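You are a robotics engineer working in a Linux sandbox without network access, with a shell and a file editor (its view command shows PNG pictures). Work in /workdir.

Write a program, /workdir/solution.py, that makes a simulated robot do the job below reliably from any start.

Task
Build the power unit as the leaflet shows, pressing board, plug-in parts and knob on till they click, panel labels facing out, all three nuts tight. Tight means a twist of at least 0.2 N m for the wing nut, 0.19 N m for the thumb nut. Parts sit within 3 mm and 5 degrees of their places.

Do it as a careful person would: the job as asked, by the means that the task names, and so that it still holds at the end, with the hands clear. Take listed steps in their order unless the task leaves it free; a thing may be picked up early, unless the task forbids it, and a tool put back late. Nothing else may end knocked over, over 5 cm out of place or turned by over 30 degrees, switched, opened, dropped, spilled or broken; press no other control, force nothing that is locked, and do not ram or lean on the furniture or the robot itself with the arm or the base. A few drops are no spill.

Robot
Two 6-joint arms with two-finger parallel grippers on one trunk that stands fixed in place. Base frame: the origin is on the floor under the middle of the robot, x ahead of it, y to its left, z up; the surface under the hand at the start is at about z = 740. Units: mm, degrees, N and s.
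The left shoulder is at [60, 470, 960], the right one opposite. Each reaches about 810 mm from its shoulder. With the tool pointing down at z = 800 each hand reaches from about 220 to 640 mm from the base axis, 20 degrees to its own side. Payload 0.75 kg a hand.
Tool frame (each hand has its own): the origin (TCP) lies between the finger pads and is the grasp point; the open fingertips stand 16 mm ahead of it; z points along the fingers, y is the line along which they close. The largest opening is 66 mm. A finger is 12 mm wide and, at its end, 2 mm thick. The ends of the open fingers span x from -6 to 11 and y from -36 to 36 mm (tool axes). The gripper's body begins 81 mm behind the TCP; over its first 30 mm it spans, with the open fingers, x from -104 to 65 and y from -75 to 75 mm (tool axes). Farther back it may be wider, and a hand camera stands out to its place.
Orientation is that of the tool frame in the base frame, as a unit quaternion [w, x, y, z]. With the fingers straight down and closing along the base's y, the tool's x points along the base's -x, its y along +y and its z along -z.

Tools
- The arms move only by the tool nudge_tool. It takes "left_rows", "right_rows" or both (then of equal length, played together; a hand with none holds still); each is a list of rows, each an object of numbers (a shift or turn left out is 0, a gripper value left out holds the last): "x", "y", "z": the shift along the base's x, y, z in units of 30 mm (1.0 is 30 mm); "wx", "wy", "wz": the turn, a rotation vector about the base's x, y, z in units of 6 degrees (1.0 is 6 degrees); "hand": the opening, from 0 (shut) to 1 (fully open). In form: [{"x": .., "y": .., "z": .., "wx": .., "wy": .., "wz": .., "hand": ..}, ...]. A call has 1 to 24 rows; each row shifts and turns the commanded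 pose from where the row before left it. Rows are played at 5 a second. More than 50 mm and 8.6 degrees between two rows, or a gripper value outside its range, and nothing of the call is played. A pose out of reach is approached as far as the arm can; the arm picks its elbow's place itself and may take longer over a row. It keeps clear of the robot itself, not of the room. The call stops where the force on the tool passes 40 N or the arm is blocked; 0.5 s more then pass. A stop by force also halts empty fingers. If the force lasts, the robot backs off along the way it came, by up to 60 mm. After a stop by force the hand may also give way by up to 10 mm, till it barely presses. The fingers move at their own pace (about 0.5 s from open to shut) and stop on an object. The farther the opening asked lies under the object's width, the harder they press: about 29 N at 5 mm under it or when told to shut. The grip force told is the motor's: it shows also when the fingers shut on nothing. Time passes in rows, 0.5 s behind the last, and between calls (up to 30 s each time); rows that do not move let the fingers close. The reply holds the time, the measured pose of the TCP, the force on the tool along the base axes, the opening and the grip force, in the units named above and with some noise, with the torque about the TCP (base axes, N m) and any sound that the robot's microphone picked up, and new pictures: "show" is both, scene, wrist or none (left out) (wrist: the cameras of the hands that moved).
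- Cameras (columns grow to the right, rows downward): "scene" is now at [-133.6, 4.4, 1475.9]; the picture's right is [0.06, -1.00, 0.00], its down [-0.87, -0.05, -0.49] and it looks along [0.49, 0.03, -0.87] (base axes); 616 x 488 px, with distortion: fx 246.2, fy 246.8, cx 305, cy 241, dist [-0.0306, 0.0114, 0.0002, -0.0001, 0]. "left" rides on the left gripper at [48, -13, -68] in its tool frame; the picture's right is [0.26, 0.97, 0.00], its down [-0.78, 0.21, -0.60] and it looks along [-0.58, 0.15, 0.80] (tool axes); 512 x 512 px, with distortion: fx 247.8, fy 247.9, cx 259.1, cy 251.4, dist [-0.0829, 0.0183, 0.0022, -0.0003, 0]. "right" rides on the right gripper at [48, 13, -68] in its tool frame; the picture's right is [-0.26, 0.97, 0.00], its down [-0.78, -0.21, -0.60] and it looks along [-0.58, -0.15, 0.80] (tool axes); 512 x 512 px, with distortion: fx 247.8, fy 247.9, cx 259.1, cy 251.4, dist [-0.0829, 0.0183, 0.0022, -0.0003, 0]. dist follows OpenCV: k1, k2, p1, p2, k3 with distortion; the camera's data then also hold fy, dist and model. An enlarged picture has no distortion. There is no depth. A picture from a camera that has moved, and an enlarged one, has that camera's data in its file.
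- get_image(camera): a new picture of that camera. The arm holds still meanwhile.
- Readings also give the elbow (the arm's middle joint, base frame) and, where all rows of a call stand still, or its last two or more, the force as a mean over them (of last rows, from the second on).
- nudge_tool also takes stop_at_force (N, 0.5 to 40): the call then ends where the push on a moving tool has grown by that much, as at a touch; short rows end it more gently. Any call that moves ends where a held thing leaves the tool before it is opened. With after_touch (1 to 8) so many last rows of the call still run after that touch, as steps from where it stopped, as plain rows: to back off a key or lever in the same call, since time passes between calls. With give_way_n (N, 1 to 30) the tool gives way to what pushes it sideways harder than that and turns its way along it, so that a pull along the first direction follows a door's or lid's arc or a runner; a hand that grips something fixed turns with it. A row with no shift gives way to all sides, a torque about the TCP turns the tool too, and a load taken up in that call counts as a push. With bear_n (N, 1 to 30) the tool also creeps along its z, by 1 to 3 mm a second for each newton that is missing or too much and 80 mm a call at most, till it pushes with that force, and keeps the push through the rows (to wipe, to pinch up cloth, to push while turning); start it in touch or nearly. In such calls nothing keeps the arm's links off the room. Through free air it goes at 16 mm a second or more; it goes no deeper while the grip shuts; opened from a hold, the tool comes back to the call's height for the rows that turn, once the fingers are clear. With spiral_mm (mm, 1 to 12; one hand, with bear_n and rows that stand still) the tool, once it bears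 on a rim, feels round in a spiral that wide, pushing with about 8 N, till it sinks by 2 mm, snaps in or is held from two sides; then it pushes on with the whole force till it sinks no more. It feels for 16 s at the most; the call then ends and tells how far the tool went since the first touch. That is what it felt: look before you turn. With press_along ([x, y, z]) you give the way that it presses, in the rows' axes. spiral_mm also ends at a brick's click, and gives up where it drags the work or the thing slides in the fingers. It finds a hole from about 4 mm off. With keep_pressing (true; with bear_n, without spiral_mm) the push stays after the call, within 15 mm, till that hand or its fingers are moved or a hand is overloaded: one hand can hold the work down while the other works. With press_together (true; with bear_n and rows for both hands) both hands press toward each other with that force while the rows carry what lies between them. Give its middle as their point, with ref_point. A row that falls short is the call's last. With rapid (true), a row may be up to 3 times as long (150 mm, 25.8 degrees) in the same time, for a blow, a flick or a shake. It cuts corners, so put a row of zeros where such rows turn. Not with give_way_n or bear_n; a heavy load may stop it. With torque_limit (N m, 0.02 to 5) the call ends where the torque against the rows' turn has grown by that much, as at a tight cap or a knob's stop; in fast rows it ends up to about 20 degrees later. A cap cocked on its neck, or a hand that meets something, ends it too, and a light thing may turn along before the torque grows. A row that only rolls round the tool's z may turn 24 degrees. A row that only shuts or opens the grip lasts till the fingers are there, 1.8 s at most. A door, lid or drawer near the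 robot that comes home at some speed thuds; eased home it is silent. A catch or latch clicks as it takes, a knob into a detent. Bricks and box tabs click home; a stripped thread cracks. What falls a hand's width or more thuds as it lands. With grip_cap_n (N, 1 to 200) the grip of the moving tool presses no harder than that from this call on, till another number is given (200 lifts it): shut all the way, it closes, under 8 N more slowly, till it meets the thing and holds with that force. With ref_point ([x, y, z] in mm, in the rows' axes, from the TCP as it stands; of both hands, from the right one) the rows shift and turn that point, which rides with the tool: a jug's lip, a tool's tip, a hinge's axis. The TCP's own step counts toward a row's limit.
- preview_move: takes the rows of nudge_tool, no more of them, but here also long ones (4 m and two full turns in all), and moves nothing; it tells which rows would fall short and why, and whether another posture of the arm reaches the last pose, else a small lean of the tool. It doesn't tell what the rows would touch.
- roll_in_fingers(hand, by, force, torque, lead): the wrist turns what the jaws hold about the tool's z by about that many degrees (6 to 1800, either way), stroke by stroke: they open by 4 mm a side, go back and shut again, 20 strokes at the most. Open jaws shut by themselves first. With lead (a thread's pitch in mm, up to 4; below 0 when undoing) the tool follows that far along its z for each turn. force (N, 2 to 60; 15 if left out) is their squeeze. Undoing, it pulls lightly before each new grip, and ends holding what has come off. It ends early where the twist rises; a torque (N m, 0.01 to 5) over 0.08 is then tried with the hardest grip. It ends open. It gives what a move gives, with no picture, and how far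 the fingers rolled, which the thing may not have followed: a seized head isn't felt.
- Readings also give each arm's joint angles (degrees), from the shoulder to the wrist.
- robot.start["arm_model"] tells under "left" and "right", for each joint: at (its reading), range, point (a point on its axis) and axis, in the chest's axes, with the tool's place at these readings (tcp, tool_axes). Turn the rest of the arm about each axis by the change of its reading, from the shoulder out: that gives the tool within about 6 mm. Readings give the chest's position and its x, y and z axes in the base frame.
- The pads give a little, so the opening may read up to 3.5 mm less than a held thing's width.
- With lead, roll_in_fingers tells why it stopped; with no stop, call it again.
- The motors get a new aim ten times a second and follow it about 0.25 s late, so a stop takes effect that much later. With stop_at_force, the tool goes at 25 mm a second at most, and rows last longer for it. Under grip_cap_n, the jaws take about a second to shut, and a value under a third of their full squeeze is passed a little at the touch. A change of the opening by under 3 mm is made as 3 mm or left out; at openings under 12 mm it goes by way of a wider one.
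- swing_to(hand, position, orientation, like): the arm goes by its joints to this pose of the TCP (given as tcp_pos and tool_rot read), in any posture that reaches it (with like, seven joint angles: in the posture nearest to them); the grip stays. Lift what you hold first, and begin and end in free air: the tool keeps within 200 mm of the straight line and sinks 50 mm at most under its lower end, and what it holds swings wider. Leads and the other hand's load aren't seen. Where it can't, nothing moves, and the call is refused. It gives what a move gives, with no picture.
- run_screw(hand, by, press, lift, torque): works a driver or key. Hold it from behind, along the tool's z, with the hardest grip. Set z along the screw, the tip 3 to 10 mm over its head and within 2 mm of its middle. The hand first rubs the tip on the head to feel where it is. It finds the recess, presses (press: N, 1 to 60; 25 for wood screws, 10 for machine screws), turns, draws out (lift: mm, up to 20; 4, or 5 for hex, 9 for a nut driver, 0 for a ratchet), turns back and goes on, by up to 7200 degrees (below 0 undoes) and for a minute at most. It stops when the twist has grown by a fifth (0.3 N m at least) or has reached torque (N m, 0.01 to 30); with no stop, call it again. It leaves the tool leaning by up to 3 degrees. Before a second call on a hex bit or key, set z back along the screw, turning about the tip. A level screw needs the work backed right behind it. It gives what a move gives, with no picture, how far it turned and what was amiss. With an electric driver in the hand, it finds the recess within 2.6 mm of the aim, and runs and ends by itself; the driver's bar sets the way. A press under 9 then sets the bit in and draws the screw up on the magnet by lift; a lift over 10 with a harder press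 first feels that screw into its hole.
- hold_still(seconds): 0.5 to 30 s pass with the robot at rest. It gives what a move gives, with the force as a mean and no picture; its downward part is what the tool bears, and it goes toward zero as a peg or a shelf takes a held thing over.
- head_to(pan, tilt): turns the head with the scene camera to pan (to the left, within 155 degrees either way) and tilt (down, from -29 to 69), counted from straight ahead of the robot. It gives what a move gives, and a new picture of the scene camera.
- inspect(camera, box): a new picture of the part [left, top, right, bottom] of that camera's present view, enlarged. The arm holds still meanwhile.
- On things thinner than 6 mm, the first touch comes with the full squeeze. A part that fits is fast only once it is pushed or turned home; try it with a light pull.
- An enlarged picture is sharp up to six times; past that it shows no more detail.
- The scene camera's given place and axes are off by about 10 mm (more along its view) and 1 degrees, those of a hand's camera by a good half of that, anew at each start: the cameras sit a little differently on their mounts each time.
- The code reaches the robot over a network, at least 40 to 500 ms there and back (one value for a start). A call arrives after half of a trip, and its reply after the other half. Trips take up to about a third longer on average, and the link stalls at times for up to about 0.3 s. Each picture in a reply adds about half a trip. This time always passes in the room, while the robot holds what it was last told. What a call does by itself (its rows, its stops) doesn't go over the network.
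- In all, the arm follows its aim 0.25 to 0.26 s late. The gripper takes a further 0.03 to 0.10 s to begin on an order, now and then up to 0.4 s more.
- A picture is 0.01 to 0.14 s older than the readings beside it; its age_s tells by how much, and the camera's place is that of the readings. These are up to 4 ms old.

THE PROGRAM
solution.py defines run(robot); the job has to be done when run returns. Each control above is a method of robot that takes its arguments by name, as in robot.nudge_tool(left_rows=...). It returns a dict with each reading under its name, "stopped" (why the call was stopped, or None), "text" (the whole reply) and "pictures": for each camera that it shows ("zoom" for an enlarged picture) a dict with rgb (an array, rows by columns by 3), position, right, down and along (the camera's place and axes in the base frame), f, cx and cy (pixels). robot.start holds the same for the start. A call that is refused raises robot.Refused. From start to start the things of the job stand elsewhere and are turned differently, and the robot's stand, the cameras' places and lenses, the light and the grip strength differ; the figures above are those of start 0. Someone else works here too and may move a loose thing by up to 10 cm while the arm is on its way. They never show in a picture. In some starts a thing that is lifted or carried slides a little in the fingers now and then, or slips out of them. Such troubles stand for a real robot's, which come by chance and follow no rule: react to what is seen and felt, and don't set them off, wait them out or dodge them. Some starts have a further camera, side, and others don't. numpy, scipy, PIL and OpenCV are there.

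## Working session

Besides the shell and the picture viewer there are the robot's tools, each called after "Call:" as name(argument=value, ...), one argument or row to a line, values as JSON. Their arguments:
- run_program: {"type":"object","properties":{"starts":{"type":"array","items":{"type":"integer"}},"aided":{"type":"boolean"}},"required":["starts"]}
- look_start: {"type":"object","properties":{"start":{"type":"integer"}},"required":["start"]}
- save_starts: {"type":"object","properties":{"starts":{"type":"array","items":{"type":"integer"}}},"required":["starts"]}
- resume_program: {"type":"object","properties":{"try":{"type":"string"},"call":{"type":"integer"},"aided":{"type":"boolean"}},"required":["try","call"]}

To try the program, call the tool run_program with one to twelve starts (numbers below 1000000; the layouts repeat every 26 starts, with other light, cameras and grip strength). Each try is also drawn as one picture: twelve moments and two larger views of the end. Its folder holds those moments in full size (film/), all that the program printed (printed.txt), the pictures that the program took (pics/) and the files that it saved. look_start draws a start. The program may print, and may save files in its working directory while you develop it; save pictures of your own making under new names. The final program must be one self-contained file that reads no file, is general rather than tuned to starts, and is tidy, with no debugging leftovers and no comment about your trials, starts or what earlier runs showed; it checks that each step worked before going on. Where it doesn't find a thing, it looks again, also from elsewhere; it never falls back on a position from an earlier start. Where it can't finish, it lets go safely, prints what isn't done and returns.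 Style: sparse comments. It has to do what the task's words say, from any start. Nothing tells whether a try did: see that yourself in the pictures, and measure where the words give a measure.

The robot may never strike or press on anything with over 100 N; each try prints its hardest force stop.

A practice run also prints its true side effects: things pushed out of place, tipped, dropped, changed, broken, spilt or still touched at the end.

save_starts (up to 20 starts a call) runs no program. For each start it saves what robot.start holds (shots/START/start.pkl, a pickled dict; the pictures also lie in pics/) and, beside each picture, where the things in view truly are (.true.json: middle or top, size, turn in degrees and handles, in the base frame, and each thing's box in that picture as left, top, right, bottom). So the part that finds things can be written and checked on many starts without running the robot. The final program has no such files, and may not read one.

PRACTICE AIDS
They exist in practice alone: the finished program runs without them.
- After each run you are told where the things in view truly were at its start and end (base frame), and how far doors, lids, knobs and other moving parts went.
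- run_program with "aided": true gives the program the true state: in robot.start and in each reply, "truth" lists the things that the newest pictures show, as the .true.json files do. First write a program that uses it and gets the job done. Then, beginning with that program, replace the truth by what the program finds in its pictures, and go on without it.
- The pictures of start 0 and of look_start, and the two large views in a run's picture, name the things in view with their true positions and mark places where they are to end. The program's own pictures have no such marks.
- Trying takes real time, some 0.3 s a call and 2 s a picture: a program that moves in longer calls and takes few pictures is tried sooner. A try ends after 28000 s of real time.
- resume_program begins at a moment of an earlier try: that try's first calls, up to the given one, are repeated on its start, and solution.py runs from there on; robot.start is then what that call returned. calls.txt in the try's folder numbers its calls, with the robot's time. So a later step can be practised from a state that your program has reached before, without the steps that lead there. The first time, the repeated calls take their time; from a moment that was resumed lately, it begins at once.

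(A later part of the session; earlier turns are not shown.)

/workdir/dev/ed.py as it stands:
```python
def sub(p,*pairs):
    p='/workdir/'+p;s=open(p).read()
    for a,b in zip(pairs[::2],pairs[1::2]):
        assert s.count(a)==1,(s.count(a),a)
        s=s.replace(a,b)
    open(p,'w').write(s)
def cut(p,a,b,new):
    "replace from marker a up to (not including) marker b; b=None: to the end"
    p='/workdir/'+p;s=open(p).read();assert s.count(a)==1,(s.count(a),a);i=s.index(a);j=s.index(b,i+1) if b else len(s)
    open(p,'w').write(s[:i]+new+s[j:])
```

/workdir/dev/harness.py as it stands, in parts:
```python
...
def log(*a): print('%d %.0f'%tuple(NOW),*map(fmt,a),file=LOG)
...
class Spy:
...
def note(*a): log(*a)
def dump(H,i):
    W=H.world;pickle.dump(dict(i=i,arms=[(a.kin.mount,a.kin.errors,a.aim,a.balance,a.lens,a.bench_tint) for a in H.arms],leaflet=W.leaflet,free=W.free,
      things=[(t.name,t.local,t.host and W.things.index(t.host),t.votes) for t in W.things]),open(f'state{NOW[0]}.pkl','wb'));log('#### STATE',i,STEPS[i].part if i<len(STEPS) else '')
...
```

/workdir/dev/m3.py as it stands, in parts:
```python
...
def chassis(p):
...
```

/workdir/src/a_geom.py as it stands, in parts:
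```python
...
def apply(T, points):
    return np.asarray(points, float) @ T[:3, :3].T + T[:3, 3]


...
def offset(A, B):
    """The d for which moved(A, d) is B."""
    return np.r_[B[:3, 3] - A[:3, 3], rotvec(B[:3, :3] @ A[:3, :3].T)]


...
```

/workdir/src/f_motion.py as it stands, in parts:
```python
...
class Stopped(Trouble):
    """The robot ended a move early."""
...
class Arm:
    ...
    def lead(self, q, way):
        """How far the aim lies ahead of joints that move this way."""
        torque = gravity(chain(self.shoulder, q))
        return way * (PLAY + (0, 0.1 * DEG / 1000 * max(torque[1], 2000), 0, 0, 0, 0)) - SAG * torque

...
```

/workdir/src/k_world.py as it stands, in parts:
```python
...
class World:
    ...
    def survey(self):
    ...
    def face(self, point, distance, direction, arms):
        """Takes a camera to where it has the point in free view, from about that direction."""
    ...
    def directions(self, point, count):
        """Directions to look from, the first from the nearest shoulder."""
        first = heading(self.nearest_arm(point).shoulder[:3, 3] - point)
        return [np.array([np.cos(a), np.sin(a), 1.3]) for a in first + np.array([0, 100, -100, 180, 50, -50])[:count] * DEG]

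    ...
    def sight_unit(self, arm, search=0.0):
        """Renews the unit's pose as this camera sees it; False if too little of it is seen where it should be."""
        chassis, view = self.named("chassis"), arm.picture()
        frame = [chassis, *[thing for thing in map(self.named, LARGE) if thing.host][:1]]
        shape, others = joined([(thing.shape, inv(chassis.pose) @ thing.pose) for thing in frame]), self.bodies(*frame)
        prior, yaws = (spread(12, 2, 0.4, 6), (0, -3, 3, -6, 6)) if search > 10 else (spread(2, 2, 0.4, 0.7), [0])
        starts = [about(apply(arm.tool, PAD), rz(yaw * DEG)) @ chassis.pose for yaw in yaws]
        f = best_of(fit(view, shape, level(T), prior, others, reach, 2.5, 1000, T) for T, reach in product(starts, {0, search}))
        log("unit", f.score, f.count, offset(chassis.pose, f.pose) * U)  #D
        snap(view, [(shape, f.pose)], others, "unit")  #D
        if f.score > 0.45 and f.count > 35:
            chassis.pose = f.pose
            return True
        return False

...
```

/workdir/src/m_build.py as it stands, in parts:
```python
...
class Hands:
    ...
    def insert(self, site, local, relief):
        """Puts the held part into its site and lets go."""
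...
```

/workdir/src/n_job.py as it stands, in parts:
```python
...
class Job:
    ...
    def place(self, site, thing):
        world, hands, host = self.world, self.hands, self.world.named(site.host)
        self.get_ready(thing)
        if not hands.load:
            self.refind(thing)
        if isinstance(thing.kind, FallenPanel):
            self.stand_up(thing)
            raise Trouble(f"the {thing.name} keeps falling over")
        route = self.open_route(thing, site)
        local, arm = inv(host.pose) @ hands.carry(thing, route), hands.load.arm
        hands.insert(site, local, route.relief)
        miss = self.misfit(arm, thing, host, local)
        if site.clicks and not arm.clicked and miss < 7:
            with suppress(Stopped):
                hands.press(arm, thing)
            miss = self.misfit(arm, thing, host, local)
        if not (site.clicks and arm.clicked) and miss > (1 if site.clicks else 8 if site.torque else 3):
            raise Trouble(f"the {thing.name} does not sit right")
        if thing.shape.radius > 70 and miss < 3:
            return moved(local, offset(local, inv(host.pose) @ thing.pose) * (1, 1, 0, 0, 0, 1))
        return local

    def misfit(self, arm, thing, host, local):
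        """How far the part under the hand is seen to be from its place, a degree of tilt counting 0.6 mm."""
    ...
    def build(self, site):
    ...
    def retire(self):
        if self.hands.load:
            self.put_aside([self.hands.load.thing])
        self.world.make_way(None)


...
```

```bash
cd /workdir && python3 - <<'EOF'
import sys;sys.path.insert(0,'dev')
from ed import *
sub('src/n_job.py','''            miss = self.misfit(arm, thing, host, local)
        if not (site''','''            miss = self.misfit(arm, thing, host, local)
            for side in world.directions(thing.middle, 3):
                if not arm.clicked and miss < 1:
                    miss = self.misfit(world.face(thing.middle, 150 + thing.shape.radius, side, [arm]), thing, host, local)
        if not (site''')
sub('src/k_world.py','''        if f.score > 0.45 and f.count > 35:''','''        if f.score > (0.38 if norm(offset(chassis.pose, f.pose)[:3]) < 1.5 else 0.45) and f.count > 35:''')
EOF
grep -h " unit " runs/04[345]*/log.txt | grep -v TROUBLE | awk '$4<0.47' | cut -c1-70 | head -30; cat src/j_plan.py | sed -n 1,162p | grep -v '^$' | cut -c1-170
```

```text
1251 1698 unit 0.00 0 [0.0 0.0 0.2 -0.0 0.2 -0.0]
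1255 1701 unit 0.00 0 [0.0 0.0 0.2 -0.0 0.2 -0.0]
1276 1724 unit 0.00 0 [0.0 0.0 0.2 -0.0 0.2 -0.0]
1530 1916 unit 0.00 0 [0.0 0.0 0.2 0.1 0.0 0.0]
1534 1918 unit 0.00 0 [0.0 0.0 0.2 0.1 0.0 0.0]
1555 1938 unit 0.00 0 [0.0 0.0 0.2 0.1 0.0 0.0]
1109 1638 unit 0.46 118 [-1.1 1.8 -0.4 -0.0 -0.0 0.2]
1177 1733 unit 0.44 137 [0.3 1.5 -0.4 0.3 0.1 0.4]
1220 1790 unit 0.37 278 [-5.0 1.4 0.6 0.1 0.0 -0.5]
1625 2378 unit 0.39 216 [2.4 -1.8 0.8 0.2 0.1 -0.4]
1236 1519 unit 0.00 0 [0.0 0.0 -0.0 0.1 0.0 -0.0]
1240 1522 unit 0.00 0 [0.0 0.0 -0.0 0.1 0.0 -0.0]
1261 1542 unit 0.00 0 [0.0 0.0 -0.0 0.1 0.0 -0.0]
1439 1765 unit 0.44 94 [0.1 -0.2 0.1 0.1 -0.2 -0.0]
1189 1578 unit 0.00 0 [0.0 0.0 0.8 -0.0 0.1 0.0]
1193 1580 unit 0.00 0 [0.0 0.0 0.8 -0.0 0.1 0.0]
1205 1593 unit 0.00 0 [0.0 0.0 0.8 -0.0 0.1 0.0]
1011 1296 unit 0.21 334 [3.3 -3.7 -0.3 -0.3 -0.2 1.3]
1483 1870 unit 0.00 0 [0.0 0.0 0.4 0.1 -0.0 -0.0]
1487 1873 unit 0.00 0 [0.0 0.0 0.4 0.1 -0.0 -0.0]
1508 1894 unit 0.00 0 [0.0 0.0 0.4 0.1 -0.0 -0.0]
1236 1689 unit 0.00 0 [0.0 0.0 0.2 0.2 -0.0 0.0]
1240 1692 unit 0.00 0 [0.0 0.0 0.2 0.2 -0.0 0.0]
1256 1709 unit 0.00 0 [0.0 0.0 0.2 0.2 -0.0 0.0]
1164 1810 unit 0.00 0 [0.0 0.0 0.5 0.0 0.1 -0.0]
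1168 1814 unit 0.00 0 [0.0 0.0 0.5 0.0 0.1 -0.0]
1188 1839 unit 0.00 0 [0.0 0.0 0.5 0.0 0.1 -0.0]
1277 1582 unit 0.00 0 [0.0 0.0 0.0 0.0 -0.0 0.0]
1281 1585 unit 0.00 0 [0.0 0.0 0.0 0.0 -0.0 0.0]
1302 1605 unit 0.00 0 [0.0 0.0 0.0 0.0 -0.0 0.0]
# ---------------------------------------------------------------- planning
ROBOT = Shape([block(0, 180, -700, 1000, 0, 100, "grey")])
LEAFLET_STAIRS = Shape([block(x, 220, -222, 222, 0, (x + 6) * np.tan(LEAFLET_LEAN), "white") for x in range(-4, 150, 6)])
def within_reach(cells, reach):
    return np.min([norm(cells - shoulder[:2], axis=-1) for shoulder in SHOULDERS.values()], 0) < reach
class Relief:
    """Heights over the bench in cells of 1 mm, widened by 10 mm and, for fine checks, by 2 mm."""
    CORNER = np.array([0, -750, BENCH])
    def __init__(self, bodies):
        self.maps = np.zeros((2, 1800, 1050), np.uint8)
        solids = [apply(T, np.vstack([s.bottom, s.top])) - self.CORNER for shape, T in bodies for s in shape.solids]
        for p in sorted(solids, key=lambda p: p[:, 2].max()):
            outline, height = cv2.convexHull(np.int32(p[:, :2] * 8)), int(np.clip(p[:, 2].max() + 0.8, 1, 255))
            for layer, margin in zip(self.maps, (10, 2)):
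                cv2.fillConvexPoly(layer, outline, height, shift=3)
                cv2.polylines(layer, [outline], True, height, 2 * margin, shift=3)
    def height(self, points, fine=False):
        x, y = np.moveaxis(np.clip(points[..., :2] - self.CORNER[:2] + 0.5, 0, (1049, 1799)).astype(int), -1, 0)
        height = self.maps[np.int8(fine), y, x]
        return np.where(height == 255, 1000.0, height)
    def lift(self, points, fine=False):
        """How far the points have to rise to be clear."""
        return (BENCH + self.height(points, fine) - points[..., 2]).max(-1)
    def pinch(self, tools, widths, fine=False):
        """The same for the hand; its body is given more room than its fingers."""
        points = hand_at(widths, fine)
        body = HAND_POINTS[fine][1][:, 1] == 0
        return self.lift(posed(tools, points) - np.where(body, 7, 1)[:, None] * UP, fine & ~body)
def grasp_costs(arms, relief, poses, grasps, widths, tight, askew=0.15):
    """The cost of holding a part at each pose, with each arm, by each grasp."""
    table = np.full((len(poses), len(arms), len(grasps)), np.inf, np.float32)
    up = poses[:, 2, :3] @ grasps[:, :3, :3]
    pairs = np.argwhere((abs(up[..., 1]) < askew) & (up[..., 2] < -np.cos(61 * DEG + askew / 2)))
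    for k in range(0, len(pairs), 1500):
        g, p = pairs[k:k + 1500].T
        tools = poses[p] @ grasps[g]
        cost = np.array([arm.kin.strain(tools) for arm in arms]).T
        near = np.isfinite(cost).any(1)
        g, p, tools, cost = g[near], p[near], tools[near], cost[near]
        extra = np.where(relief.pinch(tools, widths[g] + 6) > 0, np.inf, 0)
        if tight:
            i = np.flatnonzero(extra)
            for room, price in ((5, 0.3), (10, 0.1)):
                extra[i[relief.pinch(tools[i], widths[g[i]] + room, True) < 0]] = price
        tilt = np.arccos(np.clip(-tools[:, 2, 2], -1, 1))
        extra += 0.3 * tilt + 1.2 * tilt ** 2 + 15 * np.maximum(tilt - 53 * DEG, 0)
        table[p, :, g] = cost + (extra + 5 * tools[:, 2, 1] ** 2)[:, None]
    return table
def cells_of(points):
    x, y = np.moveaxis(np.rint((points[..., :2] - Finder.CELLS[0, 0]) / 4).astype(int), -1, 0)
    return np.clip(x, 0, Finder.CELLS.shape[0] - 1), np.clip(y, 0, Finder.CELLS.shape[1] - 1)
def room_in(free):
    """Each cell's distance from the nearest one that is not free."""
    return 4 * cv2.distanceTransform(np.uint8(free), cv2.DIST_L2, 5)
def meets(footprints, things):
    """Whether each of the things is in the way of each set of points."""
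    return np.array([norm((footprints - thing.middle)[..., :2], axis=-1).min(-1) < thing.shape.radius + 12
                     for thing in things]).reshape(len(things), *footprints.shape[:-2])
def dragged(pose, stud, way, length):
    """The unit's poses as it is pulled along by a stud, about every 10 mm."""
    poses, steps, gyration = [pose], int(abs(length) / 10.01) + 1, 110
    for _ in range(steps):
        lever = np.cross(UP, poses[-1][:3, :3] @ stud) / gyration
        slip = way - lever * (lever @ way) / (1 + lever @ lever)
        poses.append(moved(poses[-1], length / steps * np.r_[slip, 0, 0, lever @ slip / gyration]))
    return np.array(poses)
Pick = namedtuple("Pick", "cost arm approach grasp width")
Pull = namedtuple("Pull", "cost arm tool move blockers poses")
class Route:
    """The cheapest ways for a part to its goal, with stops on the bench to change hand or grip."""
    def __init__(self, arms, kind, relief, goals):
        self.arms, self.kind, self.relief, self.goals = arms, kind, relief, goals
        self.stops, self.worth = np.zeros((0, len(kind.same), 4, 4)), np.zeros(0)
        self.ahead = self.goal_costs(goals, kind.grasps, kind.widths, 0.15).min(0, initial=np.inf) + 3 * kind.prices
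    def costs(self, *how):
        return grasp_costs(self.arms, self.relief, *how)
    def goal_costs(self, goals, grasps, widths, askew):
        return 3 * self.costs(goals, grasps, widths, True, askew) + 8 * (-grasps[:, 2, 2] < np.cos(self.kind.last * DEG))
    def add_stops(self, free, rests, near, crowd=()):
        """Lets the part be set down in the free cells, rather near these points and away from the crowd.
        With no goal, it stays there."""
        kind, cells = self.kind, Finder.CELLS
        room = room_in(free & (self.relief.height(cells, True) == 0))
        turned = np.array([rz(2 * np.pi * k / YAWS) @ rest for rest in rests
                           for k in range(YAWS // len(kind.same) if abs(rest[2, 2]) > 0.9 else YAWS)])
        detour = sum(norm(cells - point[:2], axis=2) ** 2 for point in near) ** 0.5
        merit = np.minimum(room, kind.shape.radius + 35) - 0.06 * detour
        between = np.clip(700 - np.max([norm(cells - at[:2], axis=2) for at in SHOULDERS.values()], 0), 0, 110)
        merit[(room < np.sort(kind.shape.high - kind.shape.low)[1] / 2 + 7) | ~within_reach(cells, 620)] = -np.inf
        stops, prices = [], []
        for bonus in cycle((between, 0)):
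            if merit.max() == -np.inf or len(stops) >= 30 * len(turned):
                break
            spot = np.unravel_index((merit + bonus).argmax(), merit.shape)
            merit[norm(cells - cells[spot], axis=2) < (20 if kind.shape.radius > 70 else 45)] = -np.inf
            poses = shift(*cells[spot], BENCH) @ turned
            gaps, crowding = room[cells_of(posed(poses, kind.hull))].min(1), meets(posed(poses, kind.hull), crowd).sum(0)
            stops += list(poses[gaps > 7])
            prices += list(0.8 + 4 / gaps[gaps > 7] + 1.5 * crowding[gaps > 7] + detour[spot] / 3000)
        self.stops = np.reshape(stops, (-1, 1, 4, 4)) @ kind.same
        table = self.costs(self.stops.reshape(-1, 4, 4), kind.grasps, kind.widths, False)
        table = table.reshape(*self.stops.shape[:2], *table.shape[1:]).min(1) + kind.prices
        onward = self.ahead if len(self.goals) else 0
        for _ in range(5):
            self.worth = prices + (table + onward).min((1, 2))
            np.minimum(self.ahead, (table + self.worth[:, None, None]).min(0, initial=np.inf), out=self.ahead)
    def pick(self, pose):
        """The best way to begin from this pose. If need be, the fingers meet the part higher up, or askew and turn it."""
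        kind, best = self.kind, Pick(np.inf, None, None, None, 0)
        for lift, a in product((0, 3), np.array([0, 12, -12, 24, -24, 33, -33]) * DEG):
            if best.cost > self.ahead.min() + 2 + 4 * abs(a) + lift:
                turned = raised(about(apply(pose, kind.shape.middle), rz(a)) @ pose, lift)
                across = kind.widths / np.cos(a) + 16 * np.tan(abs(a))
                total = (self.costs(turned @ kind.same, kind.grasps, across, True, kind.askew) + self.ahead
                         + np.where(across < 62, 4 * abs(a) + lift, np.inf))
                s, arm, g = np.unravel_index(total.argmin(), total.shape)
                grasp = kind.same[s] @ kind.grasps[g]
                if total.min() < best.cost:
                    best = Pick(total.min(), self.arms[arm], inv(pose) @ turned @ grasp, grasp, kind.widths[g])
        return best
    def put(self, arm, grasp, width):
        """The cost of the best pose for the part held so, that pose, and whether it is the goal."""
        a, stops, worth = self.arms.index(arm), self.stops.reshape(-1, 4, 4), np.repeat(self.worth, len(self.kind.same))
        held, total = (grasp[None], np.array([width])), np.inf
        for grace in (0, 2, 5):
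            at_goals = self.goal_costs(raised(self.goals, min(grace, 2)), *held, 0.3)[:, a, 0]
            at_stops = self.costs(raised(stops, grace), *held, False, 0.4)[:, a, 0] + worth
            total = np.minimum(total, 0.4 * grace + np.r_[at_goals, at_stops, np.inf])
        best = total.argmin()
        return total[best], np.concatenate([self.goals, stops, [np.eye(4)]])[best], best < len(self.goals)
```

```bash
cd /workdir && cat > dev/drop2.py <<'EOF'
# practice: the fingers open once in mid-carry for each listed step
def droprun(J,steps,drops,seed):
    H,W=J.hands,J.world;rng=np.random.default_rng(seed);due=[0];plain=Arm.nudge
    def nudge(s,steps,width=None,**k):
        if due[0] and H.load and H.load.arm is s and len(steps)>5 and norm(np.sum(steps,0)[:2])>50:
            due[0]=0;n=int(rng.integers(1,min(len(steps)-2,14)))
            rows=[dict(zip(("x","y","z","wx","wy","wz"),(st/ROW_UNITS).tolist())) for st in steps[:n+2]];rows[n-1]['hand']=min((s.width+9)/66,1)
            s.note(s.robot.nudge_tool(**{s.side+'_rows':rows}));s.aim=s.q+s.lead(s.q,0);plain(s,np.zeros((2,6)),0);log('== DROPPED',H.load.thing.name,apply(s.tool,PAD),s.width)
            raise Stopped('dropped')
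        plain(s,steps,width,**k)
    Arm.nudge=nudge
    for i in steps:
        J.sites=[STEPS[k] for k in steps if k>=i];dump(H,i);due[0]=i in drops
        try: J.build(STEPS[i])
        except Trouble as e: log('== GAVE UP',e);break
    J.retire();log('ALL DONE')
EOF
cat > solution.py <<'EOF'
exec(open('/workdir/dev/harness.py').read());exec(open('/workdir/dev/drop2.py').read())
TRIES=7
def run(robot):
  try:
    s=int(os.getcwd().split('start')[-1]);J=Job(Spy(robot));J.world.survey()
    if s<209: droprun(J,[14,15,16,17,18],[14,15,16,17,18],s)
    else: droprun(J,[0,1,2,3,4,8,10,11,13],[0,1,2,3,4,8,10,11,13],s)
  except Exception: log(traceback.format_exc());print('CRASH')
EOF
python3 dev/lint.py
```

```text
attr? {'from_matrix', 'CELLS', 'from_rotvec', 'setter', 'as_rotvec', 'SPREAD', 'askew', 'CORNER'}
name? set() unused set()
2731 lines; long: 6
```

Call:
run_program(
  starts=[200,201,202,203,204,205,206,207,208,209,210,211],
  aided=true,
)

```text
start 200: the program ran to its end; ended at 608 s after 368 calls; force stops 0; side effects: none; picture: runs/046_start200/film.png
truly, at the start (base frame, mm): unit chassis middle [485.0, 267.0, 781.0], turned -83.0 degrees; white transformer seat middle [249.0, 358.0, 747.0], turned 154.0 degrees; ring transformer middle [286.0, 263.0, 755.0], turned -88.0 degrees; clamp disc middle [205.0, -28.0, 744.0], turned 129.0 degrees; case fan middle [617.0, -126.0, 765.0], turned 140.0 degrees; white front panel middle [490.0, 555.0, 775.0], turned -90.0 degrees; black rear panel middle [530.0, 555.0, 775.0], turned -90.0 degrees; unit lid middle [332.0, 626.0, 753.0], turned 112.0 degrees; main board middle [491.0, 15.0, 752.0], turned -84.0 degrees; blue capacitor middle [303.0, 119.0, 752.0], turned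 -13.0 degrees; blue capacitor middle [371.0, 19.0, 752.0], turned -64.0 degrees; yellow choke middle [543.0, -244.0, 751.0], turned -172.0 degrees; red relay middle [304.0, -66.0, 751.0], turned -142.0 degrees; black heat sink middle [600.0, 26.0, 756.0], turned -86.0 degrees; white fuse middle [276.0, 25.0, 755.0], turned -90.0 degrees; white fuse middle [312.0, 25.0, 755.0], turned -90.0 degrees
truly, at the end (base frame, mm): unit chassis middle [485.0, 267.0, 781.0], turned -83.0 degrees; white transformer seat middle [249.0, 358.0, 747.0], turned 154.0 degrees; ring transformer middle [286.0, 263.0, 755.0], turned -88.0 degrees; clamp disc middle [205.0, -28.0, 744.0], turned 129.0 degrees; case fan middle [617.0, -126.0, 765.0], turned 140.0 degrees; white front panel middle [425.0, 259.0, 777.0], turned -83.0 degrees; black rear panel middle [573.0, 278.0, 777.0], turned -83.0 degrees; unit lid middle [349.0, 529.0, 753.0], turned 97.0 degrees; main board middle [491.0, 15.0, 752.0], turned -84.0 degrees; blue capacitor middle [303.0, 119.0, 752.0], turned -13.0 degrees; blue capacitor middle [371.0, 19.0, 752.0], turned -64.0 degrees; yellow choke middle [543.0, -244.0, 751.0], turned -172.0 degrees; red relay middle [304.0, -66.0, 751.0], turned -142.0 degrees; black heat sink middle [600.0, 26.0, 756.0], turned -86.0 degrees; white fuse middle [276.0, 25.0, 755.0], turned -90.0 degrees; white fuse middle [312.0, 25.0, 755.0], turned -90.0 degrees

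start 201: the program ran to its end; ended at 1285 s after 796 calls; force stops 0; side effects: none; picture: runs/046_start201/film.png
truly, at the start (base frame, mm): unit chassis middle [446.0, 150.0, 781.0], turned -90.0 degrees; white transformer seat middle [300.0, 163.0, 747.0], turned -92.0 degrees; ring transformer middle [584.0, 228.0, 755.0], turned 2.0 degrees; clamp disc middle [296.0, 84.0, 744.0], turned 11.0 degrees; case fan middle [609.0, -296.0, 765.0], turned -134.0 degrees; white front panel middle [490.0, 455.0, 775.0], turned -90.0 degrees; black rear panel middle [530.0, 455.0, 775.0], turned -90.0 degrees; unit lid middle [352.0, 493.0, 753.0], turned 78.0 degrees; main board middle [526.0, -79.0, 752.0], turned -86.0 degrees; blue capacitor middle [417.0, -150.0, 752.0], turned 167.0 degrees; blue capacitor middle [367.0, -354.0, 752.0], turned -12.0 degrees; yellow choke middle [352.0, -287.0, 751.0], turned -164.0 degrees; red relay middle [460.0, -234.0, 751.0], turned -144.0 degrees; black heat sink middle [258.0, -211.0, 756.0], turned 125.0 degrees; white fuse middle [276.0, -75.0, 755.0], turned -90.0 degrees; white fuse middle [312.0, -75.0, 755.0], turned -90.0 degrees
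truly, at the end (base frame, mm): unit chassis middle [428.0, 171.0, 781.0], turned -82.0 degrees; white transformer seat middle [300.0, 163.0, 747.0], turned -92.0 degrees; ring transformer middle [584.0, 228.0, 755.0], turned 2.0 degrees; clamp disc middle [296.0, 84.0, 744.0], turned 11.0 degrees; case fan middle [609.0, -296.0, 765.0], turned -134.0 degrees; white front panel middle [368.0, 161.0, 777.0], turned -82.0 degrees; unit lid middle [442.0, 174.0, 821.0], turned -82.0 degrees; main board middle [526.0, -79.0, 752.0], turned -86.0 degrees; blue capacitor middle [417.0, -150.0, 752.0], turned 167.0 degrees; blue capacitor middle [367.0, -354.0, 752.0], turned -12.0 degrees; yellow choke middle [352.0, -287.0, 751.0], turned -164.0 degrees; red relay middle [460.0, -234.0, 751.0], turned -144.0 degrees; black heat sink middle [258.0, -211.0, 756.0], turned 125.0 degrees; white fuse middle [276.0, -75.0, 755.0], turned -90.0 degrees; white fuse middle [312.0, -75.0, 755.0], turned -90.0 degrees; wing nut middle [538.0, -220.0, 747.0], turned -66.0 degrees

start 202: the program ran to its end; ended at 1358 s after 888 calls; force stops 0; side effects: none; picture: runs/046_start202/film.png
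truly, at the start (base frame, mm): unit chassis middle [502.0, 48.0, 781.0], turned -75.0 degrees; white transformer seat middle [314.0, 243.0, 747.0], turned 58.0 degrees; ring transformer middle [305.0, 50.0, 755.0], turned -101.0 degrees; clamp disc middle [245.0, -65.0, 744.0], turned 123.0 degrees; case fan middle [300.0, -333.0, 765.0], turned -174.0 degrees; white front panel middle [490.0, 355.0, 775.0], turned -90.0 degrees; black rear panel middle [530.0, 355.0, 775.0], turned -90.0 degrees; unit lid middle [345.0, 461.0, 753.0], turned 85.0 degrees; main board middle [562.0, -198.0, 752.0], turned -88.0 degrees; blue capacitor middle [424.0, -246.0, 752.0], turned -2.0 degrees; blue capacitor middle [396.0, -315.0, 752.0], turned 135.0 degrees; yellow choke middle [580.0, -433.0, 751.0], turned 78.0 degrees; red relay middle [694.0, -323.0, 751.0], turned 175.0 degrees; black heat sink middle [366.0, -159.0, 756.0], turned 98.0 degrees; white fuse middle [276.0, -175.0, 755.0], turned -90.0 degrees; white fuse middle [312.0, -175.0, 755.0], turned -90.0 degrees
truly, at the end (base frame, mm): unit chassis middle [389.0, 52.0, 781.0], turned -51.0 degrees; white transformer seat middle [314.0, 243.0, 747.0], turned 58.0 degrees; ring transformer middle [594.0, 571.0, 755.0], turned -47.0 degrees; clamp disc middle [245.0, -65.0, 744.0], turned 123.0 degrees; case fan middle [300.0, -333.0, 765.0], turned -174.0 degrees; white front panel middle [342.0, 13.0, 777.0], turned -51.0 degrees; black rear panel middle [458.0, 108.0, 777.0], turned -51.0 degrees; unit lid middle [399.0, 61.0, 821.0], turned -51.0 degrees; main board middle [562.0, -198.0, 752.0], turned -88.0 degrees; blue capacitor middle [424.0, -246.0, 752.0], turned -2.0 degrees; blue capacitor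 middle [396.0, -315.0, 752.0], turned 135.0 degrees; yellow choke middle [580.0, -433.0, 751.0], turned 78.0 degrees; red relay middle [694.0, -323.0, 751.0], turned 175.0 degrees; black heat sink middle [366.0, -159.0, 756.0], turned 98.0 degrees; white fuse middle [276.0, -175.0, 755.0], turned -90.0 degrees; white fuse middle [312.0, -175.0, 755.0], turned -90.0 degrees

start 203: the program ran to its end; ended at 166 s after 85 calls; force stops 0; side effects: none; picture: runs/046_start203/film.png
truly, at the start (base frame, mm): unit chassis middle [476.0, 252.0, 781.0], turned -91.0 degrees; white transformer seat middle [314.0, 355.0, 747.0], turned -93.0 degrees; ring transformer middle [312.0, 274.0, 755.0], turned -154.0 degrees; clamp disc middle [316.0, 174.0, 744.0], turned -50.0 degrees; case fan middle [498.0, -160.0, 765.0], turned 28.0 degrees; white front panel middle [540.0, 555.0, 775.0], turned -90.0 degrees; black rear panel middle [580.0, 555.0, 775.0], turned -90.0 degrees; unit lid middle [361.0, 569.0, 753.0], turned -95.0 degrees; main board middle [633.0, -66.0, 752.0], turned -165.0 degrees; blue capacitor middle [414.0, 68.0, 752.0], turned -44.0 degrees; blue capacitor middle [634.0, 93.0, 752.0], turned -111.0 degrees; yellow choke middle [286.0, -219.0, 751.0], turned 157.0 degrees; red relay middle [432.0, 1.0, 751.0], turned -148.0 degrees; black heat sink middle [341.0, -82.0, 756.0], turned 45.0 degrees; white fuse middle [326.0, 25.0, 755.0], turned -90.0 degrees; white fuse middle [362.0, 25.0, 755.0], turned -90.0 degrees
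truly, at the end (base frame, mm): unit chassis middle [476.0, 252.0, 781.0], turned -91.0 degrees; white transformer seat middle [314.0, 355.0, 747.0], turned -93.0 degrees; ring transformer middle [312.0, 274.0, 755.0], turned -154.0 degrees; clamp disc middle [316.0, 174.0, 744.0], turned -50.0 degrees; case fan middle [498.0, -160.0, 765.0], turned 28.0 degrees; white front panel middle [496.0, 527.0, 741.0], turned -89.0 degrees; black rear panel middle [580.0, 555.0, 775.0], turned -90.0 degrees; unit lid middle [361.0, 569.0, 753.0], turned -95.0 degrees; main board middle [633.0, -66.0, 752.0], turned -165.0 degrees; blue capacitor middle [414.0, 68.0, 752.0], turned -44.0 degrees; blue capacitor middle [634.0, 93.0, 752.0], turned -111.0 degrees; yellow choke middle [286.0, -219.0, 751.0], turned 157.0 degrees; red relay middle [432.0, 1.0, 751.0], turned -148.0 degrees; black heat sink middle [341.0, -82.0, 756.0], turned 45.0 degrees; white fuse middle [326.0, 25.0, 755.0], turned -90.0 degrees; white fuse middle [362.0, 25.0, 755.0], turned -90.0 degrees

start 204: the program ran to its end; ended at 1462 s after 1181 calls; force stops 0; side effects: none; picture: runs/046_start204/film.png
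truly, at the start (base frame, mm): unit chassis middle [453.0, 154.0, 781.0], turned -89.0 degrees; white transformer seat middle [268.0, 220.0, 747.0], turned -101.0 degrees; ring transformer middle [269.0, 101.0, 755.0], turned -127.0 degrees; clamp disc middle [404.0, -164.0, 744.0], turned 48.0 degrees; case fan middle [480.0, -336.0, 765.0], turned 54.0 degrees; white front panel middle [490.0, 455.0, 775.0], turned -90.0 degrees; black rear panel middle [530.0, 455.0, 775.0], turned -90.0 degrees; unit lid middle [339.0, 453.0, 753.0], turned -100.0 degrees; main board middle [530.0, -121.0, 752.0], turned -83.0 degrees; blue capacitor middle [287.0, -236.0, 752.0], turned 150.0 degrees; blue capacitor middle [545.0, -293.0, 752.0], turned 149.0 degrees; yellow choke middle [588.0, 66.0, 751.0], turned 120.0 degrees; red relay middle [355.0, -372.0, 751.0], turned 152.0 degrees; black heat sink middle [412.0, -248.0, 756.0], turned 179.0 degrees; white fuse middle [276.0, -75.0, 755.0], turned -90.0 degrees; white fuse middle [312.0, -75.0, 755.0], turned -90.0 degrees
truly, at the end (base frame, mm): unit chassis middle [421.0, 159.0, 781.0], turned -73.0 degrees; clamp disc middle [404.0, -164.0, 744.0], turned 48.0 degrees; case fan middle [480.0, -336.0, 765.0], turned 54.0 degrees; black rear panel middle [506.0, 184.0, 777.0], turned -73.0 degrees; unit lid middle [434.0, 162.0, 821.0], turned -73.0 degrees; main board middle [530.0, -121.0, 752.0], turned -83.0 degrees; blue capacitor middle [287.0, -236.0, 752.0], turned 150.0 degrees; yellow choke middle [487.0, -5.0, 751.0], turned 127.0 degrees; red relay middle [355.0, -372.0, 751.0], turned 152.0 degrees; black heat sink middle [412.0, -248.0, 756.0], turned 179.0 degrees; white fuse middle [312.0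, -75.0, 755.0], turned -90.0 degrees; wing nut middle [362.0, -315.0, 747.0], turned -155.0 degrees; thumb nut middle [347.0, -248.0, 747.0], turned 66.0 degrees; orange knob middle [311.0, 17.0, 749.0], turned -180.0 degrees

start 205: the program ran to its end; ended at 1800 s after 1019 calls; force stops 0; side effects: none; picture: runs/046_start205/film.png
truly, at the start (base frame, mm): unit chassis middle [484.0, 144.0, 781.0], turned -179.0 degrees; white transformer seat middle [270.0, 214.0, 747.0], turned 97.0 degrees; ring transformer middle [275.0, 102.0, 755.0], turned -166.0 degrees; clamp disc middle [275.0, -11.0, 744.0], turned 98.0 degrees; case fan middle [377.0, -82.0, 765.0], turned -60.0 degrees; white front panel middle [490.0, 405.0, 775.0], turned -90.0 degrees; black rear panel middle [530.0, 405.0, 775.0], turned -90.0 degrees; unit lid middle [352.0, 415.0, 753.0], turned 82.0 degrees; main board middle [533.0, -126.0, 752.0], turned -101.0 degrees; blue capacitor middle [705.0, -270.0, 752.0], turned -85.0 degrees; blue capacitor middle [429.0, -258.0, 752.0], turned 42.0 degrees; yellow choke middle [513.0, -282.0, 751.0], turned -5.0 degrees; red relay middle [294.0, -247.0, 751.0], turned 64.0 degrees; black heat sink middle [369.0, -276.0, 756.0], turned -87.0 degrees; white fuse middle [276.0, -125.0, 755.0], turned -90.0 degrees; white fuse middle [312.0, -125.0, 755.0], turned -90.0 degrees
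truly, at the end (base frame, mm): unit chassis middle [407.0, 167.0, 781.0], turned -166.0 degrees; white transformer seat middle [318.0, 78.0, 818.0], turned -108.0 degrees; ring transformer middle [610.0, 367.0, 755.0], turned -129.0 degrees; clamp disc middle [275.0, -11.0, 744.0], turned 98.0 degrees; case fan middle [377.0, -82.0, 765.0], turned -60.0 degrees; white front panel middle [394.0, 226.0, 777.0], turned -166.0 degrees; black rear panel middle [428.0, 80.0, 777.0], turned -166.0 degrees; unit lid middle [410.0, 152.0, 821.0], turned -166.0 degrees; main board middle [533.0, -126.0, 752.0], turned -101.0 degrees; blue capacitor middle [705.0, -270.0, 752.0], turned -85.0 degrees; blue capacitor middle [429.0, -258.0, 752.0], turned 42.0 degrees; yellow choke middle [424.0, -317.0, 751.0], turned -5.0 degrees; red relay middle [294.0, -247.0, 751.0], turned 64.0 degrees; black heat sink middle [369.0, -276.0, 756.0], turned -87.0 degrees; white fuse middle [276.0, -125.0, 755.0], turned -90.0 degrees; white fuse middle [312.0, -125.0, 755.0], turned -90.0 degrees

start 206: the program ran to its end; ended at 1348 s after 836 calls; force stops 0; side effects: none; picture: runs/046_start206/film.png
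truly, at the start (base frame, mm): unit chassis middle [481.0, 72.0, 781.0], turned 8.0 degrees; white transformer seat middle [386.0, 234.0, 747.0], turned -90.0 degrees; ring transformer middle [276.0, 81.0, 755.0], turned -19.0 degrees; clamp disc middle [474.0, 233.0, 744.0], turned -111.0 degrees; case fan middle [406.0, -215.0, 765.0], turned 96.0 degrees; white front panel middle [490.0, 405.0, 775.0], turned -90.0 degrees; black rear panel middle [530.0, 405.0, 775.0], turned -90.0 degrees; unit lid middle [323.0, 425.0, 753.0], turned -79.0 degrees; main board middle [515.0, -133.0, 752.0], turned -92.0 degrees; blue capacitor middle [538.0, -389.0, 752.0], turned -106.0 degrees; blue capacitor middle [283.0, -368.0, 752.0], turned 91.0 degrees; yellow choke middle [443.0, -398.0, 751.0], turned 74.0 degrees; red relay middle [365.0, -280.0, 751.0], turned 96.0 degrees; black heat sink middle [577.0, -270.0, 756.0], turned -39.0 degrees; white fuse middle [276.0, -125.0, 755.0], turned -90.0 degrees; white fuse middle [312.0, -125.0, 755.0], turned -90.0 degrees
truly, at the end (base frame, mm): unit chassis middle [384.0, 96.0, 781.0], turned -7.0 degrees; white transformer seat middle [386.0, 234.0, 747.0], turned -90.0 degrees; ring transformer middle [468.0, 631.0, 755.0], turned 55.0 degrees; clamp disc middle [474.0, 233.0, 744.0], turned -111.0 degrees; case fan middle [406.0, -215.0, 765.0], turned 96.0 degrees; unit lid middle [386.0, 109.0, 821.0], turned -7.0 degrees; main board middle [515.0, -133.0, 752.0], turned -92.0 degrees; blue capacitor middle [538.0, -389.0, 752.0], turned -106.0 degrees; blue capacitor middle [283.0, -368.0, 752.0], turned 91.0 degrees; yellow choke middle [443.0, -398.0, 751.0], turned 74.0 degrees; red relay middle [365.0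, -280.0, 751.0], turned 96.0 degrees; black heat sink middle [577.0, -270.0, 756.0], turned -39.0 degrees; white fuse middle [276.0, -125.0, 755.0], turned -90.0 degrees; white fuse middle [312.0, -125.0, 755.0], turned -90.0 degrees; wing nut middle [351.0, -361.0, 747.0], turned 70.0 degrees; thumb nut middle [261.0, 125.0, 817.0], turned -140.0 degrees

start 207: the program ran to its end; ended at 738 s after 488 calls; force stops 0; side effects: none; picture: runs/046_start207/film.png
truly, at the start (base frame, mm): unit chassis middle [520.0, 168.0, 781.0], turned -178.0 degrees; white transformer seat middle [332.0, 250.0, 747.0], turned -91.0 degrees; ring transformer middle [348.0, 336.0, 755.0], turned 7.0 degrees; clamp disc middle [291.0, 174.0, 744.0], turned 110.0 degrees; case fan middle [468.0, 8.0, 765.0], turned -16.0 degrees; white front panel middle [540.0, 455.0, 775.0], turned -90.0 degrees; black rear panel middle [580.0, 455.0, 775.0], turned -90.0 degrees; unit lid middle [380.0, 540.0, 753.0], turned 113.0 degrees; main board middle [593.0, -91.0, 752.0], turned -97.0 degrees; blue capacitor middle [256.0, -40.0, 752.0], turned 171.0 degrees; blue capacitor middle [458.0, -124.0, 761.0], turned -65.0 degrees; yellow choke middle [472.0, -300.0, 751.0], turned -26.0 degrees; red relay middle [364.0, -196.0, 751.0], turned -177.0 degrees; black heat sink middle [430.0, -223.0, 756.0], turned 130.0 degrees; white fuse middle [326.0, -75.0, 755.0], turned -90.0 degrees; white fuse middle [362.0, -75.0, 755.0], turned -90.0 degrees
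truly, at the end (base frame, mm): unit chassis middle [417.0, 175.0, 781.0], turned -166.0 degrees; white transformer seat middle [348.0, 292.0, 764.0], turned -88.0 degrees; ring transformer middle [348.0, 336.0, 755.0], turned 7.0 degrees; clamp disc middle [528.0, 674.0, 744.0], turned -173.0 degrees; case fan middle [468.0, 8.0, 765.0], turned -16.0 degrees; white front panel middle [403.0, 234.0, 777.0], turned -166.0 degrees; black rear panel middle [439.0, 88.0, 777.0], turned -165.0 degrees; unit lid middle [380.0, 540.0, 753.0], turned 113.0 degrees; main board middle [593.0, -91.0, 752.0], turned -97.0 degrees; blue capacitor middle [256.0, -40.0, 752.0], turned 171.0 degrees; blue capacitor middle [458.0, -124.0, 761.0], turned -65.0 degrees; yellow choke middle [472.0, -300.0, 751.0], turned -26.0 degrees; red relay middle [364.0, -196.0, 751.0], turned -177.0 degrees; black heat sink middle [430.0, -223.0, 756.0], turned 130.0 degrees; white fuse middle [326.0, -75.0, 755.0], turned -90.0 degrees; white fuse middle [362.0, -75.0, 755.0], turned -90.0 degrees

start 208: the program ran to its end; ended at 1322 s after 811 calls; force stops 0; side effects: none; picture: runs/046_start208/film.png
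truly, at the start (base frame, mm): unit chassis middle [487.0, 263.0, 781.0], turned -96.0 degrees; white transformer seat middle [270.0, 414.0, 747.0], turned -168.0 degrees; ring transformer middle [315.0, 256.0, 755.0], turned -89.0 degrees; clamp disc middle [353.0, -60.0, 744.0], turned 168.0 degrees; case fan middle [296.0, -135.0, 765.0], turned -46.0 degrees; white front panel middle [490.0, 555.0, 775.0], turned -90.0 degrees; black rear panel middle [530.0, 555.0, 775.0], turned -90.0 degrees; unit lid middle [346.0, 636.0, 753.0], turned -79.0 degrees; main board middle [530.0, 7.0, 752.0], turned -87.0 degrees; blue capacitor middle [426.0, 49.0, 752.0], turned 85.0 degrees; blue capacitor middle [465.0, -241.0, 752.0], turned 132.0 degrees; yellow choke middle [353.0, -271.0, 751.0], turned 86.0 degrees; red relay middle [572.0, -174.0, 751.0], turned 159.0 degrees; black heat sink middle [398.0, -164.0, 756.0], turned 60.0 degrees; white fuse middle [276.0, 25.0, 755.0], turned -90.0 degrees; white fuse middle [312.0, 25.0, 755.0], turned -90.0 degrees
truly, at the end (base frame, mm): unit chassis middle [486.0, 263.0, 781.0], turned -96.0 degrees; white transformer seat middle [270.0, 414.0, 747.0], turned -168.0 degrees; ring transformer middle [315.0, 256.0, 755.0], turned -89.0 degrees; clamp disc middle [353.0, -60.0, 744.0], turned 168.0 degrees; case fan middle [296.0, -135.0, 765.0], turned -46.0 degrees; white front panel middle [426.0, 270.0, 777.0], turned -96.0 degrees; unit lid middle [500.0, 262.0, 821.0], turned -96.0 degrees; main board middle [530.0, 7.0, 752.0], turned -87.0 degrees; blue capacitor middle [426.0, 49.0, 752.0], turned 85.0 degrees; blue capacitor middle [465.0, -241.0, 752.0], turned 132.0 degrees; yellow choke middle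 [353.0, -271.0, 751.0], turned 86.0 degrees; red relay middle [573.0, -175.0, 751.0], turned 159.0 degrees; black heat sink middle [398.0, -164.0, 756.0], turned 60.0 degrees; white fuse middle [276.0, 25.0, 755.0], turned -90.0 degrees; white fuse middle [312.0, 25.0, 755.0], turned -90.0 degrees; wing nut middle [328.0, -193.0, 747.0], turned 103.0 degrees

start 209: the program ran to its end; ended at 1635 s after 1020 calls; force stops 0; side effects: none; picture: runs/046_start209/film.png
truly, at the start (base frame, mm): unit chassis middle [435.0, 113.0, 781.0], turned -93.0 degrees; white transformer seat middle [272.0, 227.0, 747.0], turned 21.0 degrees; ring transformer middle [590.0, 285.0, 755.0], turned 114.0 degrees; clamp disc middle [261.0, -9.0, 744.0], turned 97.0 degrees; case fan middle [512.0, -414.0, 765.0], turned -19.0 degrees; white front panel middle [490.0, 405.0, 775.0], turned -90.0 degrees; black rear panel middle [530.0, 405.0, 775.0], turned -90.0 degrees; unit lid middle [333.0, 426.0, 753.0], turned -91.0 degrees; main board middle [528.0, -149.0, 752.0], turned 31.0 degrees; blue capacitor middle [590.0, 140.0, 752.0], turned 117.0 degrees; blue capacitor middle [257.0, 132.0, 752.0], turned 141.0 degrees; yellow choke middle [239.0, -233.0, 751.0], turned -81.0 degrees; red relay middle [336.0, -290.0, 751.0], turned -131.0 degrees; black heat sink middle [271.0, -359.0, 756.0], turned -137.0 degrees; white fuse middle [276.0, -125.0, 755.0], turned -90.0 degrees; white fuse middle [312.0, -125.0, 755.0], turned -90.0 degrees
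truly, at the end (base frame, mm): unit chassis middle [433.0, 113.0, 781.0], turned -92.0 degrees; white transformer seat middle [484.0, 191.0, 753.0], turned -49.0 degrees; ring transformer middle [484.0, 191.0, 764.0], turned 37.0 degrees; clamp disc middle [484.0, 191.0, 783.0], turned 65.0 degrees; case fan middle [410.0, 194.0, 771.0], turned -92.0 degrees; white front panel middle [490.0, 405.0, 775.0], turned -90.0 degrees; black rear panel middle [530.0, 405.0, 775.0], turned -90.0 degrees; unit lid middle [333.0, 426.0, 753.0], turned -91.0 degrees; main board middle [446.0, 73.0, 764.0], turned -92.0 degrees; blue capacitor middle [590.0, 140.0, 752.0], turned 117.0 degrees; blue capacitor middle [257.0, 132.0, 752.0], turned 141.0 degrees; yellow choke middle [239.0, -233.0, 751.0], turned -81.0 degrees; red relay middle [336.0, -290.0, 751.0], turned -131.0 degrees; black heat sink middle [485.0, 38.0, 770.0], turned 88.0 degrees; white fuse middle [405.0, 31.0, 766.0], turned 88.0 degrees; white fuse middle [437.0, 31.0, 766.0], turned -92.0 degrees

start 210: the program ran to its end; ended at 1926 s after 1246 calls; force stops 0; side effects: none; picture: runs/046_start210/film.png
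truly, at the start (base frame, mm): unit chassis middle [519.0, 204.0, 781.0], turned -92.0 degrees; white transformer seat middle [363.0, 311.0, 747.0], turned -173.0 degrees; ring transformer middle [309.0, 222.0, 755.0], turned 27.0 degrees; clamp disc middle [355.0, 69.0, 744.0], turned -96.0 degrees; case fan middle [671.0, -180.0, 765.0], turned -2.0 degrees; white front panel middle [490.0, 505.0, 775.0], turned -90.0 degrees; black rear panel middle [530.0, 505.0, 775.0], turned -90.0 degrees; unit lid middle [336.0, 560.0, 753.0], turned -63.0 degrees; main board middle [505.0, -42.0, 752.0], turned -70.0 degrees; blue capacitor middle [372.0, -19.0, 752.0], turned -168.0 degrees; blue capacitor middle [499.0, -285.0, 752.0], turned 63.0 degrees; yellow choke middle [297.0, -180.0, 751.0], turned 153.0 degrees; red relay middle [628.0, -88.0, 751.0], turned -40.0 degrees; black heat sink middle [420.0, -207.0, 756.0], turned -49.0 degrees; white fuse middle [276.0, -25.0, 755.0], turned -90.0 degrees; white fuse middle [312.0, -25.0, 755.0], turned -90.0 degrees
truly, at the end (base frame, mm): unit chassis middle [516.0, 205.0, 781.0], turned -90.0 degrees; white transformer seat middle [565.0, 285.0, 753.0], turned 156.0 degrees; ring transformer middle [565.0, 286.0, 764.0], turned -35.0 degrees; clamp disc middle [565.0, 285.0, 783.0], turned 175.0 degrees; case fan middle [491.0, 286.0, 771.0], turned -90.0 degrees; white front panel middle [490.0, 505.0, 775.0], turned -90.0 degrees; black rear panel middle [530.0, 505.0, 775.0], turned -90.0 degrees; unit lid middle [336.0, 560.0, 753.0], turned -63.0 degrees; main board middle [530.0, 165.0, 764.0], turned -90.0 degrees; blue capacitor middle [372.0, -19.0, 752.0], turned -168.0 degrees; blue capacitor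 middle [499.0, -285.0, 752.0], turned 63.0 degrees; yellow choke middle [297.0, -180.0, 751.0], turned 153.0 degrees; red relay middle [628.0, -88.0, 751.0], turned -40.0 degrees; black heat sink middle [570.0, 132.0, 770.0], turned 90.0 degrees; white fuse middle [490.0, 122.0, 766.0], turned 90.0 degrees; white fuse middle [522.0, 122.0, 766.0], turned 90.0 degrees

start 211: the program ran to its end; ended at 852 s after 370 calls; force stops 0; side effects: none; picture: runs/046_start211/film.png
truly, at the start (base frame, mm): unit chassis middle [448.0, 90.0, 781.0], turned -91.0 degrees; white transformer seat middle [299.0, 203.0, 747.0], turned -74.0 degrees; ring transformer middle [263.0, 105.0, 755.0], turned 6.0 degrees; clamp disc middle [288.0, 17.0, 744.0], turned 101.0 degrees; case fan middle [634.0, -119.0, 765.0], turned 110.0 degrees; white front panel middle [490.0, 405.0, 775.0], turned -90.0 degrees; black rear panel middle [530.0, 405.0, 775.0], turned -90.0 degrees; unit lid middle [346.0, 428.0, 753.0], turned 74.0 degrees; main board middle [515.0, -145.0, 752.0], turned -90.0 degrees; blue capacitor middle [412.0, -129.0, 752.0], turned 130.0 degrees; blue capacitor middle [653.0, -293.0, 752.0], turned -66.0 degrees; yellow choke middle [358.0, -324.0, 751.0], turned -69.0 degrees; red relay middle [498.0, -388.0, 751.0], turned -78.0 degrees; black heat sink middle [502.0, -320.0, 756.0], turned -93.0 degrees; white fuse middle [276.0, -125.0, 755.0], turned -90.0 degrees; white fuse middle [312.0, -125.0, 755.0], turned -90.0 degrees
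truly, at the end (base frame, mm): unit chassis middle [448.0, 90.0, 781.0], turned -91.0 degrees; white transformer seat middle [497.0, 168.0, 753.0], turned -106.0 degrees; ring transformer middle [497.0, 168.0, 764.0], turned -30.0 degrees; clamp disc middle [497.0, 169.0, 783.0], turned 50.0 degrees; case fan middle [634.0, -119.0, 765.0], turned 110.0 degrees; white front panel middle [490.0, 405.0, 775.0], turned -90.0 degrees; black rear panel middle [530.0, 405.0, 775.0], turned -90.0 degrees; unit lid middle [346.0, 428.0, 753.0], turned 74.0 degrees; main board middle [462.0, 49.0, 764.0], turned -90.0 degrees; blue capacitor middle [412.0, -129.0, 752.0], turned 130.0 degrees; blue capacitor middle [653.0, -293.0, 752.0], turned -66.0 degrees; yellow choke middle [358.0, -324.0, 751.0], turned -69.0 degrees; red relay middle [498.0, -388.0, 751.0], turned -78.0 degrees; black heat sink middle [502.0, -320.0, 756.0], turned -93.0 degrees; white fuse middle [276.0, -125.0, 755.0], turned -90.0 degrees; white fuse middle [312.0, -125.0, 755.0], turned -90.0 degrees
```

```bash
cd /workdir; cat > dev/ev.sh <<'EOF'
#!/bin/bash
# events of a batch: drops, troubles, ends
for d in runs/$1_*; do echo "== ${d#runs/}"; grep -E "DROPPED|TROUBLE|GAVE UP|ALL |Error|left the tool" $d/log.txt | grep -v "TROUBLE dropped\|TEXT" | sed -E 's/^([0-9]+) [0-9]+ /\1 /; s/!!! TROUBLE (the )?//; s/== DROPPED ([a-z ]+) \[.*/v\1/; s/arm fell short \(stopped in row [0-9]+ \([a-z]+ hand\): //; s/; the commanded.*//' | cut -c1-70 | tr '\n' ';'; echo; done
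EOF
chmod +x dev/ev.sh; dev/ev.sh 046
```

```text
== 046_start200
68 vfront panel;139 vrear panel;202 rear panel keeps falling over;286 vlid;305 a poor grip on the lid;317 a poor grip on the lid;329 a poor grip on the lid;341 a poor grip on the lid;353 a poor grip on the lid;365 a poor grip on the lid;367 == GAVE UP a poor grip on the lid;368 ALL DONE;
== 046_start201
68 vfront panel;132 front panel keeps falling over;218 vrear panel;232 rear panel is not where it was;241 rear panel is not where it was;310 vlid;362 knob is not where it was;391 vknob;476 vthumb nut;796 ALL DONE;
== 046_start202
92 vfront panel;105 front panel is not where it was;163 vtransformer;287 rear panel has turned in the fingers;361 rear panel has turned in the fingers;398 rear panel is not where it was;493 vlid;551 vknob;623 vthumb nut;888 ALL DONE;
== 046_start203
68 vfront panel;78 no way to grip the front panel and bring it there;79 no way to grip the front panel and bring it there;80 no way to grip the front panel and bring it there;81 no way to grip the front panel and bring it there;82 no way to grip the front panel and bring it there;83 no way to grip the front panel and bring it there;84 == GAVE UP no way to grip the front panel and bring it there;85 ALL DONE;
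== 046_start204
68 vfront panel;142 front panel keeps falling over;218 vchoke;352 vlid;414 vknob;532 knob does not go in;657 knob does not go in;782 knob does not go in;915 knob does not go in;1041 knob does not go in;1169 knob does not go in;1170 == GAVE UP the knob does not go in;1181 ALL DONE;
== 046_start205
68 vfront panel;129 front panel keeps falling over;198 vseat;295 seat is not to be found;426 left the held thing left the tool;589 vlid;649 vknob;739 vthumb nut;1019 ALL DONE;
== 046_start206
67 vtransformer;195 vrear panel;258 rear panel keeps falling over;321 vlid;387 lid does not go in;473 vknob;529 thumb nut is not where it was;559 vthumb nut;836 ALL DONE;
== 046_start207
68 vfront panel;128 vseat;178 left the held thing left the tool;225 left the held thing left the tool;310 rear panel does not sit right;355 rear panel does not sit right;402 rear panel has turned in the fingers;486 rear panel does not sit right;487 == GAVE UP the rear panel does not sit right;488 ALL DONE;
== 046_start208
68 vfront panel;96 left the held thing left the tool;120 left the held thing left the tool;184 front panel keeps falling over;197 front panel is not where it was;207 front panel is not where it was;274 vrear panel;284 rear panel is not where it was;352 vlid;412 vknob;503 vthumb nut;811 ALL DONE;
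== 046_start209
67 vseat;156 vboard;221 vtransformer;277 vdisc;338 vwing nut;676 vheat sink;780 vfuse;873 vfuse;937 vfan;1020 ALL DONE;
== 046_start210
67 vseat;130 vboard;218 vtransformer;278 vdisc;337 vwing nut;693 vheat sink;785 vfuse;922 fuse has turned in the fingers;1005 vfuse;1144 vfan;1246 ALL DONE;
== 046_start211
67 vseat;88 seat is not where it was;157 vboard;220 vtransformer;281 vdisc;345 vwing nut;363 wing nut or its place is out of reach;364 wing nut or its place is out of reach;365 wing nut or its place is out of reach;366 wing nut or its place is out of reach;367 wing nut or its place is out of reach;368 wing nut or its place is out of reach;369 == GAVE UP the wing nut or its place is out of reach;370 ALL DONE;
```

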